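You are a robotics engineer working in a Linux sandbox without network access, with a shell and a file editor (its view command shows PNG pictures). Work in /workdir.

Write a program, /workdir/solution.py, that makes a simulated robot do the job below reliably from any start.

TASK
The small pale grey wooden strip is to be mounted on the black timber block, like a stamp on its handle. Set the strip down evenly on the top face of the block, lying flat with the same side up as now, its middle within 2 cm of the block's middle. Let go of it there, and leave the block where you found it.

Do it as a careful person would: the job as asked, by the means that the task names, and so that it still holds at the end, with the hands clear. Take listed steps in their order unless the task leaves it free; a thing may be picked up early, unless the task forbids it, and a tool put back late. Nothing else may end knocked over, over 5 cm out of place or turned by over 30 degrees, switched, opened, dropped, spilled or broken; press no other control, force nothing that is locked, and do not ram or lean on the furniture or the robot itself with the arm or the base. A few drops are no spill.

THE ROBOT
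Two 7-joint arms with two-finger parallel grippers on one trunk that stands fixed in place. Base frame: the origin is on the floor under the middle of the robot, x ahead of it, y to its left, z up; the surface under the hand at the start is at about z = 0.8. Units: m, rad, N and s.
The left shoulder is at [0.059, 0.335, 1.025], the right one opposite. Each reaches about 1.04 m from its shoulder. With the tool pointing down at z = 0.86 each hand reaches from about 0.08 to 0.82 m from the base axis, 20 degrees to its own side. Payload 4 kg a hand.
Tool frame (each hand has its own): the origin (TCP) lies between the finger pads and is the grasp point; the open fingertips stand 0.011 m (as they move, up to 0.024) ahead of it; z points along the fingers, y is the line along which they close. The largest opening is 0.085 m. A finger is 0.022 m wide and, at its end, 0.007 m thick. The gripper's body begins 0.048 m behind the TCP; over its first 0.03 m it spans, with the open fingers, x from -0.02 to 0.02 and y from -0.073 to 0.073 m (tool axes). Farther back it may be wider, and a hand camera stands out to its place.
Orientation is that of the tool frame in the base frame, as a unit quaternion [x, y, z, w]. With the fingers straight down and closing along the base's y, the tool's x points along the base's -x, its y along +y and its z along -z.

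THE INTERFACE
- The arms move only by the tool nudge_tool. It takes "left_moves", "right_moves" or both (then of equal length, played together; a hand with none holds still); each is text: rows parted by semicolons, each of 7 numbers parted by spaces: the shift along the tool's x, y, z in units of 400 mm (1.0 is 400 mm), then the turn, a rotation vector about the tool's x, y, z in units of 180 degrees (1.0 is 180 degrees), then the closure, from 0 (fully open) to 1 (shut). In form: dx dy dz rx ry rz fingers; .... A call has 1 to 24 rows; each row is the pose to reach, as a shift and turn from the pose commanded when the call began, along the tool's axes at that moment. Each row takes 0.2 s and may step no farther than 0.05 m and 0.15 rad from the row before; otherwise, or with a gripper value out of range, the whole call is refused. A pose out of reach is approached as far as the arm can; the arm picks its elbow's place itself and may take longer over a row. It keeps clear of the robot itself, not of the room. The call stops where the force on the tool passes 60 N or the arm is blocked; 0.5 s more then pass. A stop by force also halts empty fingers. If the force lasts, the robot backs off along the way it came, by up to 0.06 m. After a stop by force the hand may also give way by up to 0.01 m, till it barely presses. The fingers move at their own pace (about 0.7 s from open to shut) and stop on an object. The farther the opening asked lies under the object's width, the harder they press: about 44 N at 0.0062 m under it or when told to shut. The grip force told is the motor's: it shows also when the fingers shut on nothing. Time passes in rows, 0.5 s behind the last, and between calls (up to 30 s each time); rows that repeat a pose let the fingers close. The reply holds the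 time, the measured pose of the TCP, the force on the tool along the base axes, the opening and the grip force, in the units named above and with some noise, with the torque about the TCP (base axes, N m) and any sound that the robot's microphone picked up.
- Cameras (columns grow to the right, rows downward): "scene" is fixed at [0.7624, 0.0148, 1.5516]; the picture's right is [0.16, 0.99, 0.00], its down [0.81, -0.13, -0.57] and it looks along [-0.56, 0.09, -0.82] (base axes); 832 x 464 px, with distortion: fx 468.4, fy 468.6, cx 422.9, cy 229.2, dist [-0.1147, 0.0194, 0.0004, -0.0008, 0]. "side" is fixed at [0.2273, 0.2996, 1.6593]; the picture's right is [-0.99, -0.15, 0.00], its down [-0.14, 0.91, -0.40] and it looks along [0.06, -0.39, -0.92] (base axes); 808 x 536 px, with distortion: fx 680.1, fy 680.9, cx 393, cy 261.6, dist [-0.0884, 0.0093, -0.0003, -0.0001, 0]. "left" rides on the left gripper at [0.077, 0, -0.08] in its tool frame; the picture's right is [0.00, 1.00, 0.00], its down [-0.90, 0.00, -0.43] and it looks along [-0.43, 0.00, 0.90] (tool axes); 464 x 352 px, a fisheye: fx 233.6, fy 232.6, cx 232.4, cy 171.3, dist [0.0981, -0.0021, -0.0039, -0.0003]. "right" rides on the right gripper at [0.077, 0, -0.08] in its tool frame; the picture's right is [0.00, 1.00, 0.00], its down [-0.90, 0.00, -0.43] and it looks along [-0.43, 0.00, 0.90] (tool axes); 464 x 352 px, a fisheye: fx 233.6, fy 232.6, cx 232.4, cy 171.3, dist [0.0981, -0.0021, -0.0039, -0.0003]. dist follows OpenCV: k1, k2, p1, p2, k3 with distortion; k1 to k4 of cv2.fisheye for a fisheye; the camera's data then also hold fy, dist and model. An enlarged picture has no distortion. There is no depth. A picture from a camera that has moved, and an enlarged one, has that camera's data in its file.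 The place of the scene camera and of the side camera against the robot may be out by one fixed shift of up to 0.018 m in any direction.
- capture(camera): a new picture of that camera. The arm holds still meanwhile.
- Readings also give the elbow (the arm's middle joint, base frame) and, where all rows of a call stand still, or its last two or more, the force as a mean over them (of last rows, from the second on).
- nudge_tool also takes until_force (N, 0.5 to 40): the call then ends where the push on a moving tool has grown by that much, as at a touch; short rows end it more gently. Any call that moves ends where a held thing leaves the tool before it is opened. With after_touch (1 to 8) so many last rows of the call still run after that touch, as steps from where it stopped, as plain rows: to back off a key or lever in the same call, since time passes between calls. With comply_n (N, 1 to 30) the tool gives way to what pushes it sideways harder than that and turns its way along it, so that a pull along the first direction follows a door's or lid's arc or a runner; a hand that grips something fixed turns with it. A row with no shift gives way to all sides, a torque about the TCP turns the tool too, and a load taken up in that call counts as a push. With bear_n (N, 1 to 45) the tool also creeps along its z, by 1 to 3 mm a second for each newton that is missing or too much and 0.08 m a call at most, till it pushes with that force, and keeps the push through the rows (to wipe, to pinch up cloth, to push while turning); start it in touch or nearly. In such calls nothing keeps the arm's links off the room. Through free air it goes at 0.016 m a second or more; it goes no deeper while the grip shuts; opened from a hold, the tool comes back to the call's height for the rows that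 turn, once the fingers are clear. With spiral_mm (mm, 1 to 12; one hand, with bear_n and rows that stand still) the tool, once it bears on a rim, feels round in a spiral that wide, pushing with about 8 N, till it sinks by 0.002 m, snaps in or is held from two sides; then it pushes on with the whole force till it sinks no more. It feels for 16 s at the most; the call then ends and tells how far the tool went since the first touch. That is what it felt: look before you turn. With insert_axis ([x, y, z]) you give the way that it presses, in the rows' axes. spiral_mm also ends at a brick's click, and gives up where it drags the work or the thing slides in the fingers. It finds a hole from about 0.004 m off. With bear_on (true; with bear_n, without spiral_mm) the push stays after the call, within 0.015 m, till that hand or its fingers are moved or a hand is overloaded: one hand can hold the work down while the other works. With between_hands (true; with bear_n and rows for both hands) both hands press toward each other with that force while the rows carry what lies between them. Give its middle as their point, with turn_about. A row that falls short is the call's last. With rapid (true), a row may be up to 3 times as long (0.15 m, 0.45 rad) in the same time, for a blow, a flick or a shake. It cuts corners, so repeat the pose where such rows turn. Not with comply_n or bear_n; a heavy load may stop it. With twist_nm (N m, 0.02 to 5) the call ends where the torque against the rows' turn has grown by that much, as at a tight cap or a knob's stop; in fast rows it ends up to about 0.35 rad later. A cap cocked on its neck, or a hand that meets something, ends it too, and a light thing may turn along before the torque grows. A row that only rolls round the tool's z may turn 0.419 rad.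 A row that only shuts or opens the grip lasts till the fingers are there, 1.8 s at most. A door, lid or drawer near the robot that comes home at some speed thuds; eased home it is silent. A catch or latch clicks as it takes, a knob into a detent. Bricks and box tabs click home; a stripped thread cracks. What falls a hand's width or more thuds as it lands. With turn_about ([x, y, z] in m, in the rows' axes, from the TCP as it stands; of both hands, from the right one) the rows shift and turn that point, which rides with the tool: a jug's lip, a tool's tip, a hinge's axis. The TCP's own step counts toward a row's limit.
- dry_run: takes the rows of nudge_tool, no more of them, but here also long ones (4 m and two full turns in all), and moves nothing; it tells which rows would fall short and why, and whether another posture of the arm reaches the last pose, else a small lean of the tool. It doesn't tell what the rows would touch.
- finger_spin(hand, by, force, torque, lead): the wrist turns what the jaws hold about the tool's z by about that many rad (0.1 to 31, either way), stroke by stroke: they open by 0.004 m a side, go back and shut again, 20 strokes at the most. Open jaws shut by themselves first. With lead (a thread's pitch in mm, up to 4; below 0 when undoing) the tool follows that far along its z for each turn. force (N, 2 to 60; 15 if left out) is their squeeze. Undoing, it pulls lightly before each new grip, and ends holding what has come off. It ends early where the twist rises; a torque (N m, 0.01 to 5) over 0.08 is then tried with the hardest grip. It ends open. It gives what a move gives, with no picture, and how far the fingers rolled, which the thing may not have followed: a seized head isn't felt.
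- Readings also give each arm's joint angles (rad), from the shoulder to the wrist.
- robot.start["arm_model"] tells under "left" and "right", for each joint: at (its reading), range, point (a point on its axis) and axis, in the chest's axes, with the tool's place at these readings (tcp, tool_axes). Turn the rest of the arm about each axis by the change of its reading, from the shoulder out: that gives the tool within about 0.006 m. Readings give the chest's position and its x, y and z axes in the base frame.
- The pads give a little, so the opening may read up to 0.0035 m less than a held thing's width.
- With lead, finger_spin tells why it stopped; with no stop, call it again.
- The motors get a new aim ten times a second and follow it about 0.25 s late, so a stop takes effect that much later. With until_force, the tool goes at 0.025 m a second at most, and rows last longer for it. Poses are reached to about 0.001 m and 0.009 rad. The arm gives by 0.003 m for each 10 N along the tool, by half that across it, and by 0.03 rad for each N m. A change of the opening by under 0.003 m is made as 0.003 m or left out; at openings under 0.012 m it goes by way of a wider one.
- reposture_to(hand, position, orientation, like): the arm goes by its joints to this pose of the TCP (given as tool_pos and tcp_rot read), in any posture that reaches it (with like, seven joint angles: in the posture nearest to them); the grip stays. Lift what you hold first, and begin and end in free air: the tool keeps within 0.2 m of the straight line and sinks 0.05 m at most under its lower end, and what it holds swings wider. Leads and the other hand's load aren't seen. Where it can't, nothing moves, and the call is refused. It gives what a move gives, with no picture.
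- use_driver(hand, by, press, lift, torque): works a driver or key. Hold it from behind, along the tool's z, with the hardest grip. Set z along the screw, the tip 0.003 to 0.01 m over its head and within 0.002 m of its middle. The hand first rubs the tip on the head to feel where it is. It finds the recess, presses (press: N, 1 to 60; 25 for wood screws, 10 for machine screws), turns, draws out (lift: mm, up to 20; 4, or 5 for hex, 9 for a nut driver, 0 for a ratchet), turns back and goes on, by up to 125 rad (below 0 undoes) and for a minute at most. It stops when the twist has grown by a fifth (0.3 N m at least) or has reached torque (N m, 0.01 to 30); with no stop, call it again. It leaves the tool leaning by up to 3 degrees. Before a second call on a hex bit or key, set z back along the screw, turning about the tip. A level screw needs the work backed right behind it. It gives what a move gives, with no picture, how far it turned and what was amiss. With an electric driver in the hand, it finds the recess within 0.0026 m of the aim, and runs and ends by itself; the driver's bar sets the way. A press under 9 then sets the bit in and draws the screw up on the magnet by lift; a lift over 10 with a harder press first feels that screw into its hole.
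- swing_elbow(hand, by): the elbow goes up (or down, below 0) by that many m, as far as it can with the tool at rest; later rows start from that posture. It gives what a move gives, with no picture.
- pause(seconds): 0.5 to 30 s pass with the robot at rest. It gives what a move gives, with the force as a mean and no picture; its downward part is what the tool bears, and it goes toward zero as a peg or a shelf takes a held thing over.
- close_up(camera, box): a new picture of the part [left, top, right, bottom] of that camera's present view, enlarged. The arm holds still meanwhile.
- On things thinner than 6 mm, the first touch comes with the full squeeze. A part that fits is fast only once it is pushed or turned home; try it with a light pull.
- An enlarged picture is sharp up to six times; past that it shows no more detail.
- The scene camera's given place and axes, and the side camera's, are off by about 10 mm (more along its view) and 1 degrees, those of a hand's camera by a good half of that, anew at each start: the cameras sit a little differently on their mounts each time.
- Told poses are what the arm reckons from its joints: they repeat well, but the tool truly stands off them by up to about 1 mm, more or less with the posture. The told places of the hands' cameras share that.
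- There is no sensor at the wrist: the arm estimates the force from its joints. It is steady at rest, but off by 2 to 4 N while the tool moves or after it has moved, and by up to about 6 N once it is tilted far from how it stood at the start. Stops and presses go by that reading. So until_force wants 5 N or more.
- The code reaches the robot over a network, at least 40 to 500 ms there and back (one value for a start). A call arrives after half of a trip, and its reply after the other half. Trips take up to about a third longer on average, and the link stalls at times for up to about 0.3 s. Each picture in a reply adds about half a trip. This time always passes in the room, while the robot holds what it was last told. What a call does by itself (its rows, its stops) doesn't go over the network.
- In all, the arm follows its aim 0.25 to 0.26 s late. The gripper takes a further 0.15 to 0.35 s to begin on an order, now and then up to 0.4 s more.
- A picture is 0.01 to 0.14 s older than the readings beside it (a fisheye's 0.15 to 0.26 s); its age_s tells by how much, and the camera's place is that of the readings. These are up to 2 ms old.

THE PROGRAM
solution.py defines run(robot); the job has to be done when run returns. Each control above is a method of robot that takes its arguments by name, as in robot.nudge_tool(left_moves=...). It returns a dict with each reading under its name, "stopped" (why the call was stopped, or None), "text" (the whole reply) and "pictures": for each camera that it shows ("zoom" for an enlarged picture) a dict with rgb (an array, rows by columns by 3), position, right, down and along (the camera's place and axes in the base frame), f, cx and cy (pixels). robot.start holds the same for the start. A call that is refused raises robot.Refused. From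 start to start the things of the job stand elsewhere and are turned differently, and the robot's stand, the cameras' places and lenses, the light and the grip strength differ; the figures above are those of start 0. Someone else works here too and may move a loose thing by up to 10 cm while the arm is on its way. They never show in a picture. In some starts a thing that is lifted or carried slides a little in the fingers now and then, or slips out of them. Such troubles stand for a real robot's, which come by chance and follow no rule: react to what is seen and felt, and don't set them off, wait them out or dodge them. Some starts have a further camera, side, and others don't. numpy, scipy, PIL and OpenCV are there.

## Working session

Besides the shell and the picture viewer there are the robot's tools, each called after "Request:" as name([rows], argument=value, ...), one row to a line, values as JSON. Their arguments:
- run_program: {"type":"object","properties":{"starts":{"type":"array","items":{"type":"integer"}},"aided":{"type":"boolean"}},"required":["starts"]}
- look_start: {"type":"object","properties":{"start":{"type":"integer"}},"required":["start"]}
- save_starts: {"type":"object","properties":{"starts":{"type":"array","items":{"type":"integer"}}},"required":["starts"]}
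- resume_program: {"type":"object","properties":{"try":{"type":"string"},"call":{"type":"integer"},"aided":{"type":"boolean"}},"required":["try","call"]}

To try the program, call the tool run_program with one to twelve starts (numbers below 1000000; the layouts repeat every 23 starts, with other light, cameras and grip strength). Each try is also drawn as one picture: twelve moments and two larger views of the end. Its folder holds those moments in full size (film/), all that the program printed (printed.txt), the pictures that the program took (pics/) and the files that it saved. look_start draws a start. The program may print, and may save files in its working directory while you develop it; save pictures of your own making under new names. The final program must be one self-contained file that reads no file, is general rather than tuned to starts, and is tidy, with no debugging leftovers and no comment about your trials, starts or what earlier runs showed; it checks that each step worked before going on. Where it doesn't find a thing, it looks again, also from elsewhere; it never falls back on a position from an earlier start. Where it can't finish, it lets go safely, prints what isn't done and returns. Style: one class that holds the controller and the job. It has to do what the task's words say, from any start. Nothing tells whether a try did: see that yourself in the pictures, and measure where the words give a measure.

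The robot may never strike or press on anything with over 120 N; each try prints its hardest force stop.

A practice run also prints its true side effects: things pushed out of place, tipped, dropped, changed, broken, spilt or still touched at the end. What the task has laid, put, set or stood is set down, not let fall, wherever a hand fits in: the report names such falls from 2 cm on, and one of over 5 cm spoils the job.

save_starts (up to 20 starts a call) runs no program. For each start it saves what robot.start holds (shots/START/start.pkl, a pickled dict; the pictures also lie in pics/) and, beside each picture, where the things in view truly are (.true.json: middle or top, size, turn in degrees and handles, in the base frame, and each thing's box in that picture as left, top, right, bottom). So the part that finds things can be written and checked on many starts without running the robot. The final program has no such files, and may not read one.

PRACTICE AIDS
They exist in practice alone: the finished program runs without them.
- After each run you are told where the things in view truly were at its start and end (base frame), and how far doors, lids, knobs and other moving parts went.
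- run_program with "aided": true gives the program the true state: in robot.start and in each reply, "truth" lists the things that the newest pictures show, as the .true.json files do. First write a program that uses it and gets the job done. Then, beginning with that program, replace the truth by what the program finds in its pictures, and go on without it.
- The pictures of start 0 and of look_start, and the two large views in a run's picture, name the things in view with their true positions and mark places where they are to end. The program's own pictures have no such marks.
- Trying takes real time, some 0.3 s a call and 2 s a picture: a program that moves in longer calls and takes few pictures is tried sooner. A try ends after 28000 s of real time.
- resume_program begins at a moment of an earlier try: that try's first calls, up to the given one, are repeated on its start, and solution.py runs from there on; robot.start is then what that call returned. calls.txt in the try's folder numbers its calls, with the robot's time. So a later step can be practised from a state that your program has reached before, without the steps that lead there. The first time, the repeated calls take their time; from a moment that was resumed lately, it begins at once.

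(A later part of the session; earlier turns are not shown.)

Request:
run_program(starts=[1020,24,37,21,1051,1098,1076,1036])

```text
start 1020: the program ran to its end; ended at 8 s after 3 calls; force stops 0; side effects: none; picture: runs/028_start1020/film.png
truly, at the start (base frame, m): wooden packer middle [0.369, -0.032, 0.808], turned 90.0 degrees; timber offcut middle [0.531, -0.005, 0.818], turned 23.0 degrees; nut driver middle [0.528, 0.172, 0.816], turned 94.0 degrees; gauge coupler first cam lever middle [0.509, 0.391, 0.818], turned to 0.0 degrees (shut 0.0, open 125.0); gauge coupler second cam lever middle [0.56, 0.393, 0.818], turned to 0.0 degrees (shut 0.0, open 125.0); gauge coupler middle [0.532, 0.44, 0.827], turned -177.0 degrees; test valve lever middle [0.516, 0.465, 0.845], turned to 0.0 degrees (shut 0.0, open 90.0); inlet hose middle [0.803, 0.208, 0.819]; pump inlet clamp screw middle [0.795, 0.052, 0.843], turned to 630.0 degrees (shut 0.0, open 720.0); spare clamp screw middle [0.61, 0.496, 0.809], turned to 0.0 degrees (shut 0.0, open 720.0); hose clamp middle [0.671, 0.467, 0.809], turned 100.0 degrees; spare clamp screw middle [0.657, 0.479, 0.809], turned to 0.0 degrees (shut 0.0, open 720.0); hose clamp middle [0.622, 0.511, 0.809], turned -170.0 degrees; strainer bowl middle [0.778, 0.455, 0.875], turned 90.0 degrees; clamp tray middle [0.65, 0.515, 0.815], turned 90.0 degrees; outlet hose middle [0.747, -0.102, 0.85]
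truly, at the end (base frame, m): wooden packer middle [0.369, -0.032, 0.808], turned 90.0 degrees; timber offcut middle [0.531, -0.005, 0.818], turned 23.0 degrees; nut driver middle [0.528, 0.172, 0.816], turned 94.0 degrees; gauge coupler first cam lever middle [0.509, 0.391, 0.818], turned to 0.0 degrees (shut 0.0, open 125.0); gauge coupler second cam lever middle [0.56, 0.393, 0.818], turned to 0.0 degrees (shut 0.0, open 125.0); pump outlet clamp screw middle [0.634, -0.006, 0.855], turned to 630.0 degrees (shut 0.0, open 720.0); gauge coupler middle [0.532, 0.44, 0.827], turned -177.0 degrees; test valve lever middle [0.516, 0.465, 0.845], turned to 0.0 degrees (shut 0.0, open 90.0); inlet hose middle [0.803, 0.208, 0.819]; pump inlet clamp screw middle [0.795, 0.052, 0.843], turned to 630.0 degrees (shut 0.0, open 720.0); spare clamp screw middle [0.61, 0.496, 0.809], turned to 0.0 degrees (shut 0.0, open 720.0); hose clamp middle [0.671, 0.467, 0.809], turned 100.0 degrees; spare clamp screw middle [0.657, 0.479, 0.809], turned to 0.0 degrees (shut 0.0, open 720.0); hose clamp middle [0.622, 0.511, 0.809], turned -170.0 degrees; clamp tray middle [0.65, 0.515, 0.815], turned 90.0 degrees; outlet hose middle [0.747, -0.102, 0.85]
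truly, parts that move: gauge coupler first cam lever turns from 0 (shut) to 125 (open) degrees: 0 at the start, 0 to 0 on the way, 0 at the end; gauge coupler second cam lever turns from 0 (shut) to 125 (open) degrees: 0 at the start, 0 to 0 on the way, 0 at the end; test valve lever turns from 0 (shut) to 90 (open) degrees: 0 at the start, 0 to 0 on the way, 0 at the end; pump inlet clamp screw turns from 0 (shut) to 720 (open) degrees: 630 at the start, 630 to 630 on the way, 630 at the end; spare clamp screw turns from 0 (shut) to 720 (open) degrees: 0 at the start, 0 to 0 on the way, 0 at the end; spare clamp screw turns from 0 (shut) to 720 (open) degrees: 0 at the start, 0 to 0 on the way, 0 at the end; pump outlet clamp screw turns from 0 (shut) to 720 (open) degrees: 630 at the start, 630 to 630 on the way, 630 at the end
pre [ 0.4  -0.23  1.1 ] e[ 0.15 -0.43]  | post [ 0.4  -0.19  1.1 ] e[ 0.18 -0.42]  | pre [ 0.4  -0.19  1.1 ] e[ 0.14 -0.38]  | post [ 0.22 -0.4   1.08] e[-0.05 -0.25]  [-0.7 -0.3 -0.1  2.  -0.   1.5  2.8]

start 24: the program ran to its end; ended at 7 s after 3 calls; force stops 0; side effects: none; picture: runs/028_start24/film.png
truly, at the start (base frame, m): wooden packer middle [0.317, -0.1, 0.808], turned 90.0 degrees; timber offcut middle [0.568, -0.202, 0.818], turned -129.0 degrees; pump outlet clamp screw middle [0.584, -0.056, 0.855], turned to 630.0 degrees (shut 0.0, open 720.0); nut driver middle [0.478, 0.122, 0.816], turned 94.0 degrees; outlet hose middle [0.697, -0.152, 0.85]; pump wire middle [0.691, -0.182, 0.824]; gauge coupler first cam lever middle [0.459, 0.341, 0.818], turned to 0.0 degrees (shut 0.0, open 125.0); gauge coupler second cam lever middle [0.51, 0.343, 0.818], turned to 0.0 degrees (shut 0.0,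 open 125.0); gauge coupler middle [0.482, 0.39, 0.827], turned -177.0 degrees
truly, at the end (base frame, m): wooden packer middle [0.317, -0.1, 0.808], turned 90.0 degrees; timber offcut middle [0.568, -0.202, 0.818], turned -129.0 degrees; pump outlet clamp screw middle [0.584, -0.056, 0.855], turned to 630.0 degrees (shut 0.0, open 720.0); nut driver middle [0.478, 0.122, 0.816], turned 94.0 degrees; outlet hose middle [0.697, -0.152, 0.85]; pump wire middle [0.691, -0.182, 0.824]; gauge coupler first cam lever middle [0.459, 0.341, 0.818], turned to 0.0 degrees (shut 0.0, open 125.0); gauge coupler second cam lever middle [0.51, 0.343, 0.818], turned to 0.0 degrees (shut 0.0, open 125.0); gauge coupler middle [0.482, 0.39, 0.827], turned -177.0 degrees
truly, parts that move: pump outlet clamp screw turns from 0 (shut) to 720 (open) degrees: 630 at the start, 630 to 630 on the way, 630 at the end; gauge coupler first cam lever turns from 0 (shut) to 125 (open) degrees: 0 at the start, 0 to 0 on the way, 0 at the end; gauge coupler second cam lever turns from 0 (shut) to 125 (open) degrees: 0 at the start, 0 to 0 on the way, 0 at the end
pre [ 0.4  -0.36  1.09] e[ 0.15 -0.55]  | post [ 0.4  -0.4   1.09] e[ 0.14 -0.57]  | pre [ 0.4  -0.4   1.09] e[ 0.09 -0.44]  | post [ 0.22 -0.4   1.08] e[-0.08 -0.47]  [ 0.7 -0.5  0.6  2.   0.3  1.6  2. ]

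start 37: the program ran to its end; ended at 6 s after 3 calls; force stops 0; side effects: none; picture: runs/028_start37/film.png
truly, at the start (base frame, m): wooden packer middle [0.324, -0.046, 0.808], turned 90.0 degrees; timber offcut middle [0.402, -0.112, 0.818], turned -8.0 degrees; pump outlet clamp screw middle [0.584, -0.006, 0.855], turned to 630.0 degrees (shut 0.0, open 720.0); nut driver middle [0.478, 0.172, 0.816], turned 94.0 degrees; outlet hose middle [0.697, -0.102, 0.85]; inlet hose middle [0.753, 0.208, 0.819]; pump wire middle [0.691, -0.132, 0.824]; gauge coupler second cam lever middle [0.51, 0.393, 0.818], turned to 0.0 degrees (shut 0.0, open 125.0); gauge coupler first cam lever middle [0.459, 0.391, 0.818], turned to 0.0 degrees (shut 0.0, open 125.0); gauge needle middle [0.483, 0.419, 0.855], turned to 0.0 degrees (shut 0.0, open 270.0); strainer hose clamp screw middle [0.737, 0.364, 0.842], turned to 630.0 degrees (shut 0.0, open 720.0); gauge coupler middle [0.482, 0.44, 0.827], turned -177.0 degrees; test valve lever middle [0.466, 0.465, 0.845], turned to 0.0 degrees (shut 0.0, open 90.0); cam adapter middle [0.853, -0.158, 0.818], turned 85.0 degrees; strainer bowl middle [0.728, 0.455, 0.875], turned 90.0 degrees
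truly, at the end (base frame, m): wooden packer middle [0.324, -0.046, 0.808], turned 90.0 degrees; timber offcut middle [0.402, -0.112, 0.818], turned -8.0 degrees; pump outlet clamp screw middle [0.584, -0.006, 0.855], turned to 630.0 degrees (shut 0.0, open 720.0); nut driver middle [0.478, 0.172, 0.816], turned 94.0 degrees; outlet hose middle [0.697, -0.102, 0.85]; inlet hose middle [0.753, 0.208, 0.819]; pump wire middle [0.691, -0.132, 0.824]; gauge coupler second cam lever middle [0.51, 0.393, 0.818], turned to 0.0 degrees (shut 0.0, open 125.0); gauge coupler first cam lever middle [0.459, 0.391, 0.818], turned to 0.0 degrees (shut 0.0, open 125.0); gauge needle middle [0.483, 0.419, 0.855], turned to 0.0 degrees (shut 0.0, open 270.0); strainer hose clamp screw middle [0.737, 0.364, 0.842], turned to 630.0 degrees (shut 0.0, open 720.0); gauge coupler middle [0.482, 0.44, 0.827], turned -177.0 degrees; test valve lever middle [0.466, 0.465, 0.845], turned to 0.0 degrees (shut 0.0, open 90.0); cam adapter middle [0.853, -0.158, 0.818], turned 85.0 degrees; strainer bowl middle [0.728, 0.455, 0.875], turned 90.0 degrees
truly, parts that move: pump outlet clamp screw turns from 0 (shut) to 720 (open) degrees: 630 at the start, 630 to 630 on the way, 630 at the end; gauge coupler second cam lever turns from 0 (shut) to 125 (open) degrees: 0 at the start, 0 to 0 on the way, 0 at the end; gauge coupler first cam lever turns from 0 (shut) to 125 (open) degrees: 0 at the start, 0 to 0 on the way, 0 at the end; gauge needle turns from 0 (shut) to 270 (open) degrees: 0 at the start, 0 to 0 on the way, 0 at the end; strainer hose clamp screw turns from 0 (shut) to 720 (open) degrees: 630 at the start, 630 to 630 on the way, 630 at the end; test valve lever turns from 0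 (shut) to 90 (open) degrees: 0 at the start, 0 to 0 on the way, 0 at the end
pre [ 0.33 -0.19  1.07] e[ 0.06 -0.34]  | post [ 0.33 -0.15  1.07] e[ 0.08 -0.33]  | pre [ 0.33 -0.15  1.07] e[ 0.08 -0.33]  | post [ 0.22 -0.4   1.08] e[-0.09 -0.37]  [ 0.2 -0.4  0.4  2.   0.1  1.5  2.4]

start 21: the program ran to its end; ended at 9 s after 4 calls; force stops 0; side effects: none; picture: runs/028_start21/film.png
truly, at the start (base frame, m): wooden packer middle [0.253, 0.086, 0.808], turned 90.0 degrees; timber offcut middle [0.558, 0.123, 0.818], turned -81.0 degrees; pump outlet clamp screw middle [0.584, -0.006, 0.855], turned to 630.0 degrees (shut 0.0, open 720.0); gauge needle middle [0.483, 0.419, 0.855], turned to 0.0 degrees (shut 0.0, open 270.0); test valve lever middle [0.466, 0.465, 0.845], turned to 0.0 degrees (shut 0.0, open 90.0); outlet hose middle [0.697, -0.102, 0.85]; gauge coupler middle [0.482, 0.44, 0.827], turned -177.0 degrees; pump wire middle [0.691, -0.132, 0.824]; gauge coupler second cam lever middle [0.51, 0.393, 0.818], turned to 0.0 degrees (shut 0.0, open 125.0); gauge coupler first cam lever middle [0.459, 0.391, 0.818], turned to 0.0 degrees (shut 0.0, open 125.0); spare clamp screw middle [0.56, 0.496, 0.809], turned to 0.0 degrees (shut 0.0, open 720.0); hose clamp middle [0.572, 0.51, 0.809], turned -170.0 degrees; spare clamp screw middle [0.607, 0.479, 0.809], turned to 0.0 degrees (shut 0.0, open 720.0); dust cap first cam lever middle [0.499, 0.589, 0.818], turned to -0.0 degrees (shut 0.0, open 125.0); clamp tray middle [0.6, 0.515, 0.815], turned 90.0 degrees; hose clamp middle [0.621, 0.467, 0.809], turned 100.0 degrees
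truly, at the end (base frame, m): wooden packer middle [0.253, 0.086, 0.808], turned 90.0 degrees; timber offcut middle [0.558, 0.123, 0.818], turned -81.0 degrees; gauge needle middle [0.483, 0.419, 0.855], turned to 0.0 degrees (shut 0.0, open 270.0); test valve lever middle [0.466, 0.465, 0.845], turned to 0.0 degrees (shut 0.0, open 90.0); gauge coupler middle [0.482, 0.44, 0.827], turned -177.0 degrees; gauge coupler second cam lever middle [0.51, 0.393, 0.818], turned to 0.0 degrees (shut 0.0, open 125.0); gauge coupler first cam lever middle [0.459, 0.391, 0.818], turned to 0.0 degrees (shut 0.0, open 125.0); hose clamp middle [0.572, 0.51, 0.809], turned -170.0 degrees; dust cap first cam lever middle [0.499, 0.589, 0.818], turned to -0.0 degrees (shut 0.0, open 125.0); clamp tray middle [0.6, 0.515, 0.815], turned 90.0 degrees; hose clamp middle [0.621, 0.467, 0.809], turned 100.0 degrees; dust cap middle [0.475, 0.601, 0.818], turned -10.0 degrees; dust cap second cam lever middle [0.449, 0.598, 0.818], turned to -0.0 degrees (shut 0.0, open 125.0); strainer bowl middle [0.728, 0.455, 0.875], turned 90.0 degrees; hose clamp middle [0.621, 0.557, 0.809], turned -70.0 degrees; supply valve lever middle [0.705, 0.545, 0.864], turned to 0.0 degrees (shut 0.0, open 90.0)
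truly, parts that move: pump outlet clamp screw turns from 0 (shut) to 720 (open) degrees: 630 at the start, 630 to 630 on the way, 630 at the end; gauge needle turns from 0 (shut) to 270 (open) degrees: 0 at the start, 0 to 0 on the way, 0 at the end; test valve lever turns from 0 (shut) to 90 (open) degrees: 0 at the start, 0 to 0 on the way, 0 at the end; gauge coupler second cam lever turns from 0 (shut) to 125 (open) degrees: 0 at the start, 0 to 0 on the way, 0 at the end; gauge coupler first cam lever turns from 0 (shut) to 125 (open) degrees: 0 at the start, 0 to 0 on the way, 0 at the end; spare clamp screw turns from 0 (shut) to 720 (open) degrees: 0 at the start, 0 to 0 on the way, 0 at the end; spare clamp screw turns from 0 (shut) to 720 (open) degrees: 0 at the start, 0 to 0 on the way, 0 at the end; dust cap first cam lever turns from 0 (shut) to 125 (open) degrees: -0 at the start, -0 to -0 on the way, -0 at the end
pre [ 0.54 -0.08  1.  ] e[ 0.3  -0.28]  | post [ 0.54 -0.04  1.  ] e[ 0.31 -0.25]  | pre [ 0.54 -0.04  1.  ] e[ 0.29 -0.23]  | post [ 0.22 -0.4   1.08] e[-0.09 -0.36]  [ 0.2 -0.4  0.4  2.   0.1  1.5  2.4]

start 1051: the program ran to its end; ended at 8 s after 3 calls; force stops 0; side effects: none; picture: runs/028_start1051/film.png
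truly, at the start (base frame, m): wooden packer middle [0.411, 0.09, 0.808], turned 90.0 degrees; timber offcut middle [0.516, -0.025, 0.818], turned 82.0 degrees; nut driver middle [0.528, 0.222, 0.816], turned 94.0 degrees; pump outlet clamp screw middle [0.634, 0.044, 0.855], turned to 630.0 degrees (shut 0.0, open 720.0); gauge coupler first cam lever middle [0.509, 0.441, 0.818], turned to 0.0 degrees (shut 0.0, open 125.0); gauge coupler second cam lever middle [0.56, 0.443, 0.818], turned to 0.0 degrees (shut 0.0, open 125.0); gauge coupler middle [0.532, 0.49, 0.827], turned -177.0 degrees; test valve lever middle [0.516, 0.515, 0.845], turned to 0.0 degrees (shut 0.0, open 90.0); inlet hose middle [0.803, 0.258, 0.819]; spare clamp screw middle [0.61, 0.546, 0.809], turned to 0.0 degrees (shut 0.0, open 720.0); hose clamp middle [0.671, 0.517, 0.809], turned 100.0 degrees; spare clamp screw middle [0.657, 0.529, 0.809], turned to 0.0 degrees (shut 0.0, open 720.0); hose clamp middle [0.622, 0.561, 0.809], turned -170.0 degrees; outlet hose middle [0.747, -0.052, 0.85]; strainer bowl middle [0.778, 0.505, 0.875], turned 90.0 degrees; clamp tray middle [0.65, 0.565, 0.815], turned 90.0 degrees
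truly, at the end (base frame, m): wooden packer middle [0.411, 0.09, 0.808], turned 90.0 degrees; timber offcut middle [0.516, -0.025, 0.818], turned 82.0 degrees; nut driver middle [0.528, 0.222, 0.816], turned 94.0 degrees; pump outlet clamp screw middle [0.634, 0.044, 0.855], turned to 630.0 degrees (shut 0.0, open 720.0); gauge coupler first cam lever middle [0.509, 0.441, 0.818], turned to 0.0 degrees (shut 0.0, open 125.0); gauge coupler second cam lever middle [0.56, 0.443, 0.818], turned to 0.0 degrees (shut 0.0, open 125.0); gauge coupler middle [0.532, 0.49, 0.827], turned -177.0 degrees; test valve lever middle [0.516, 0.515, 0.845], turned to 0.0 degrees (shut 0.0, open 90.0); inlet hose middle [0.803, 0.258, 0.819]; spare clamp screw middle [0.61, 0.546, 0.809], turned to 0.0 degrees (shut 0.0, open 720.0); hose clamp middle [0.671, 0.517, 0.809], turned 100.0 degrees; spare clamp screw middle [0.657, 0.529, 0.809], turned to 0.0 degrees (shut 0.0, open 720.0); hose clamp middle [0.622, 0.561, 0.809], turned -170.0 degrees; outlet hose middle [0.747, -0.052, 0.85]; clamp tray middle [0.65, 0.565, 0.815], turned 90.0 degrees; pump wire middle [0.741, -0.082, 0.824]
truly, parts that move: pump outlet clamp screw turns from 0 (shut) to 720 (open) degrees: 630 at the start, 630 to 630 on the way, 630 at the end; gauge coupler first cam lever turns from 0 (shut) to 125 (open) degrees: 0 at the start, 0 to 0 on the way, 0 at the end; gauge coupler second cam lever turns from 0 (shut) to 125 (open) degrees: 0 at the start, 0 to 0 on the way, 0 at the end; test valve lever turns from 0 (shut) to 90 (open) degrees: 0 at the start, 0 to 0 on the way, 0 at the end; spare clamp screw turns from 0 (shut) to 720 (open) degrees: 0 at the start, 0 to 0 on the way, 0 at the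 end; spare clamp screw turns from 0 (shut) to 720 (open) degrees: 0 at the start, 0 to 0 on the way, 0 at the end
pre [ 0.43 -0.17  1.1 ] e[ 0.17 -0.35]  | post [ 0.43 -0.13  1.1 ] e[ 0.19 -0.34]  | pre [ 0.43 -0.13  1.1 ] e[ 0.17 -0.32]  | post [ 0.22 -0.4   1.08] e[-0.08 -0.31]  [-0.2 -0.3  0.1  2.   0.1  1.5  2.6]

start 1098: the program ran to its end; ended at 6 s after 3 calls; force stops 0; side effects: none; picture: runs/028_start1098/film.png
truly, at the start (base frame, m): wooden packer middle [0.316, -0.18, 0.808], turned 90.0 degrees; timber offcut middle [0.486, -0.17, 0.818], turned 56.0 degrees; nut driver middle [0.478, 0.122, 0.816], turned 94.0 degrees; gauge coupler first cam lever middle [0.459, 0.341, 0.818], turned to 0.0 degrees (shut 0.0, open 125.0); outlet hose middle [0.697, -0.152, 0.85]; gauge coupler second cam lever middle [0.51, 0.343, 0.818], turned to 0.0 degrees (shut 0.0, open 125.0); pump inlet clamp screw middle [0.745, 0.002, 0.843], turned to 630.0 degrees (shut 0.0, open 720.0); pump wire middle [0.691, -0.182, 0.824]; gauge coupler middle [0.482, 0.39, 0.827], turned -177.0 degrees; test valve lever middle [0.466, 0.415, 0.845], turned to 0.0 degrees (shut 0.0, open 90.0)
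truly, at the end (base frame, m): wooden packer middle [0.316, -0.18, 0.808], turned 90.0 degrees; timber offcut middle [0.486, -0.17, 0.818], turned 56.0 degrees; nut driver middle [0.478, 0.122, 0.816], turned 94.0 degrees; gauge coupler first cam lever middle [0.459, 0.341, 0.818], turned to 0.0 degrees (shut 0.0, open 125.0); outlet hose middle [0.697, -0.152, 0.85]; gauge coupler second cam lever middle [0.51, 0.343, 0.818], turned to 0.0 degrees (shut 0.0, open 125.0); pump inlet clamp screw middle [0.745, 0.002, 0.843], turned to 630.0 degrees (shut 0.0, open 720.0); pump wire middle [0.691, -0.182, 0.824]; gauge coupler middle [0.482, 0.39, 0.827], turned -177.0 degrees; test valve lever middle [0.466, 0.415, 0.845], turned to 0.0 degrees (shut 0.0, open 90.0)
truly, parts that move: gauge coupler first cam lever turns from 0 (shut) to 125 (open) degrees: 0 at the start, 0 to 0 on the way, 0 at the end; gauge coupler second cam lever turns from 0 (shut) to 125 (open) degrees: 0 at the start, 0 to 0 on the way, 0 at the end; pump inlet clamp screw turns from 0 (shut) to 720 (open) degrees: 630 at the start, 630 to 630 on the way, 630 at the end; test valve lever turns from 0 (shut) to 90 (open) degrees: 0 at the start, 0 to 0 on the way, 0 at the end
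pre [ 0.46 -0.55  1.03] e[ 0.22 -0.36]  | post [ 0.46 -0.55  1.03] e[ 0.22 -0.36]  | pre [ 0.46 -0.55  1.03] e[ 0.2  -0.39]  | post [ 0.22 -0.55  1.08] e[ 0.02 -0.31]  [-0.6 -0.1  0.3  1.8  0.   1.4 -2.2]

start 1076: the program ran to its end; ended at 7 s after 3 calls; force stops 0; side effects: none; picture: runs/028_start1076/film.png
truly, at the start (base frame, m): wooden packer middle [0.417, -0.14, 0.808], turned 90.0 degrees; timber offcut middle [0.681, -0.306, 0.818], turned -166.0 degrees; nut driver middle [0.628, 0.022, 0.816], turned 94.0 degrees; gauge coupler first cam lever middle [0.609, 0.241, 0.818], turned to 0.0 degrees (shut 0.0, open 125.0); gauge coupler second cam lever middle [0.66, 0.243, 0.818], turned to 0.0 degrees (shut 0.0, open 125.0); gauge coupler middle [0.632, 0.29, 0.827], turned -177.0 degrees; pump outlet clamp screw middle [0.734, -0.156, 0.855], turned to 630.0 degrees (shut 0.0, open 720.0); test valve lever middle [0.616, 0.315, 0.845], turned to 0.0 degrees (shut 0.0, open 90.0)
truly, at the end (base frame, m): wooden packer middle [0.417, -0.14, 0.808], turned 90.0 degrees; timber offcut middle [0.681, -0.306, 0.818], turned -166.0 degrees; nut driver middle [0.628, 0.022, 0.816], turned 94.0 degrees; gauge coupler first cam lever middle [0.609, 0.241, 0.818], turned to 0.0 degrees (shut 0.0, open 125.0); gauge coupler second cam lever middle [0.66, 0.243, 0.818], turned to 0.0 degrees (shut 0.0, open 125.0); gauge coupler middle [0.632, 0.29, 0.827], turned -177.0 degrees; pump outlet clamp screw middle [0.734, -0.156, 0.855], turned to 630.0 degrees (shut 0.0, open 720.0); test valve lever middle [0.616, 0.315, 0.845], turned to 0.0 degrees (shut 0.0, open 90.0)
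truly, parts that move: gauge coupler first cam lever turns from 0 (shut) to 125 (open) degrees: 0 at the start, 0 to 0 on the way, 0 at the end; gauge coupler second cam lever turns from 0 (shut) to 125 (open) degrees: 0 at the start, 0 to 0 on the way, 0 at the end; pump outlet clamp screw turns from 0 (shut) to 720 (open) degrees: 630 at the start, 630 to 630 on the way, 630 at the end; test valve lever turns from 0 (shut) to 90 (open) degrees: 0 at the start, 0 to 0 on the way, 0 at the end
pre [ 0.42 -0.44  1.04] e[ 0.21 -0.22]  | post [ 0.42 -0.48  1.04] e[ 0.23 -0.24]  | pre [ 0.42 -0.48  1.04] e[ 0.16 -0.34]  | post [ 0.22 -0.48  1.08] e[-0.05 -0.33]  [-0.1 -0.3  0.5  2.   0.1  1.4 -2.6]

start 1036: the program ran to its end; ended at 7 s after 3 calls; force stops 0; side effects: none; picture: runs/028_start1036/film.png
truly, at the start (base frame, m): wooden packer middle [0.317, -0.1, 0.808], turned 90.0 degrees; timber offcut middle [0.568, -0.202, 0.818], turned -129.0 degrees; pump outlet clamp screw middle [0.584, -0.056, 0.855], turned to 630.0 degrees (shut 0.0, open 720.0); nut driver middle [0.478, 0.122, 0.816], turned 94.0 degrees; outlet hose middle [0.697, -0.152, 0.85]; gauge coupler first cam lever middle [0.459, 0.341, 0.818], turned to 0.0 degrees (shut 0.0, open 125.0); pump inlet clamp screw middle [0.745, 0.002, 0.843], turned to 630.0 degrees (shut 0.0, open 720.0); pump wire middle [0.691, -0.182, 0.824]; gauge coupler second cam lever middle [0.51, 0.343, 0.818], turned to 0.0 degrees (shut 0.0, open 125.0); gauge coupler middle [0.482, 0.39, 0.827], turned -177.0 degrees; inlet hose middle [0.753, 0.158, 0.819]; test valve lever middle [0.466, 0.415, 0.845], turned to 0.0 degrees (shut 0.0, open 90.0)
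truly, at the end (base frame, m): wooden packer middle [0.317, -0.1, 0.808], turned 90.0 degrees; timber offcut middle [0.568, -0.202, 0.818], turned -129.0 degrees; pump outlet clamp screw middle [0.584, -0.056, 0.855], turned to 630.0 degrees (shut 0.0, open 720.0); nut driver middle [0.478, 0.122, 0.816], turned 94.0 degrees; outlet hose middle [0.697, -0.152, 0.85]; gauge coupler first cam lever middle [0.459, 0.341, 0.818], turned to 0.0 degrees (shut 0.0, open 125.0); pump inlet clamp screw middle [0.745, 0.002, 0.843], turned to 630.0 degrees (shut 0.0, open 720.0); pump wire middle [0.691, -0.182, 0.824]; gauge coupler second cam lever middle [0.51, 0.343, 0.818], turned to 0.0 degrees (shut 0.0, open 125.0); gauge coupler middle [0.482, 0.39, 0.827], turned -177.0 degrees; inlet hose middle [0.753, 0.158, 0.819]; test valve lever middle [0.466, 0.415, 0.845], turned to 0.0 degrees (shut 0.0, open 90.0)
truly, parts that move: pump outlet clamp screw turns from 0 (shut) to 720 (open) degrees: 630 at the start, 630 to 630 on the way, 630 at the end; gauge coupler first cam lever turns from 0 (shut) to 125 (open) degrees: 0 at the start, 0 to 0 on the way, 0 at the end; pump inlet clamp screw turns from 0 (shut) to 720 (open) degrees: 630 at the start, 630 to 630 on the way, 630 at the end; gauge coupler second cam lever turns from 0 (shut) to 125 (open) degrees: 0 at the start, 0 to 0 on the way, 0 at the end; test valve lever turns from 0 (shut) to 90 (open) degrees: 0 at the start, 0 to 0 on the way, 0 at the end
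pre [ 0.5  -0.45  1.05] e[ 0.25 -0.26]  | post [ 0.49 -0.49  1.05] e[ 0.26 -0.28]  | pre [ 0.49 -0.49  1.05] e[ 0.22 -0.35]  | post [ 0.22 -0.49  1.08] e[-0.03 -0.31]  [-0.2 -0.2  0.4  1.9  0.1  1.4 -2.5]
```

```bash
cd /workdir && cp main.py main_v5.py && cp main.py solution.py && python -c "import ast;ast.parse(open('solution.py').read())" && tail -5 solution.py
```

```text
                print(f"The strip could not be laid down: {reason}.")


def run(robot):
    StripMounter(robot).run()
```

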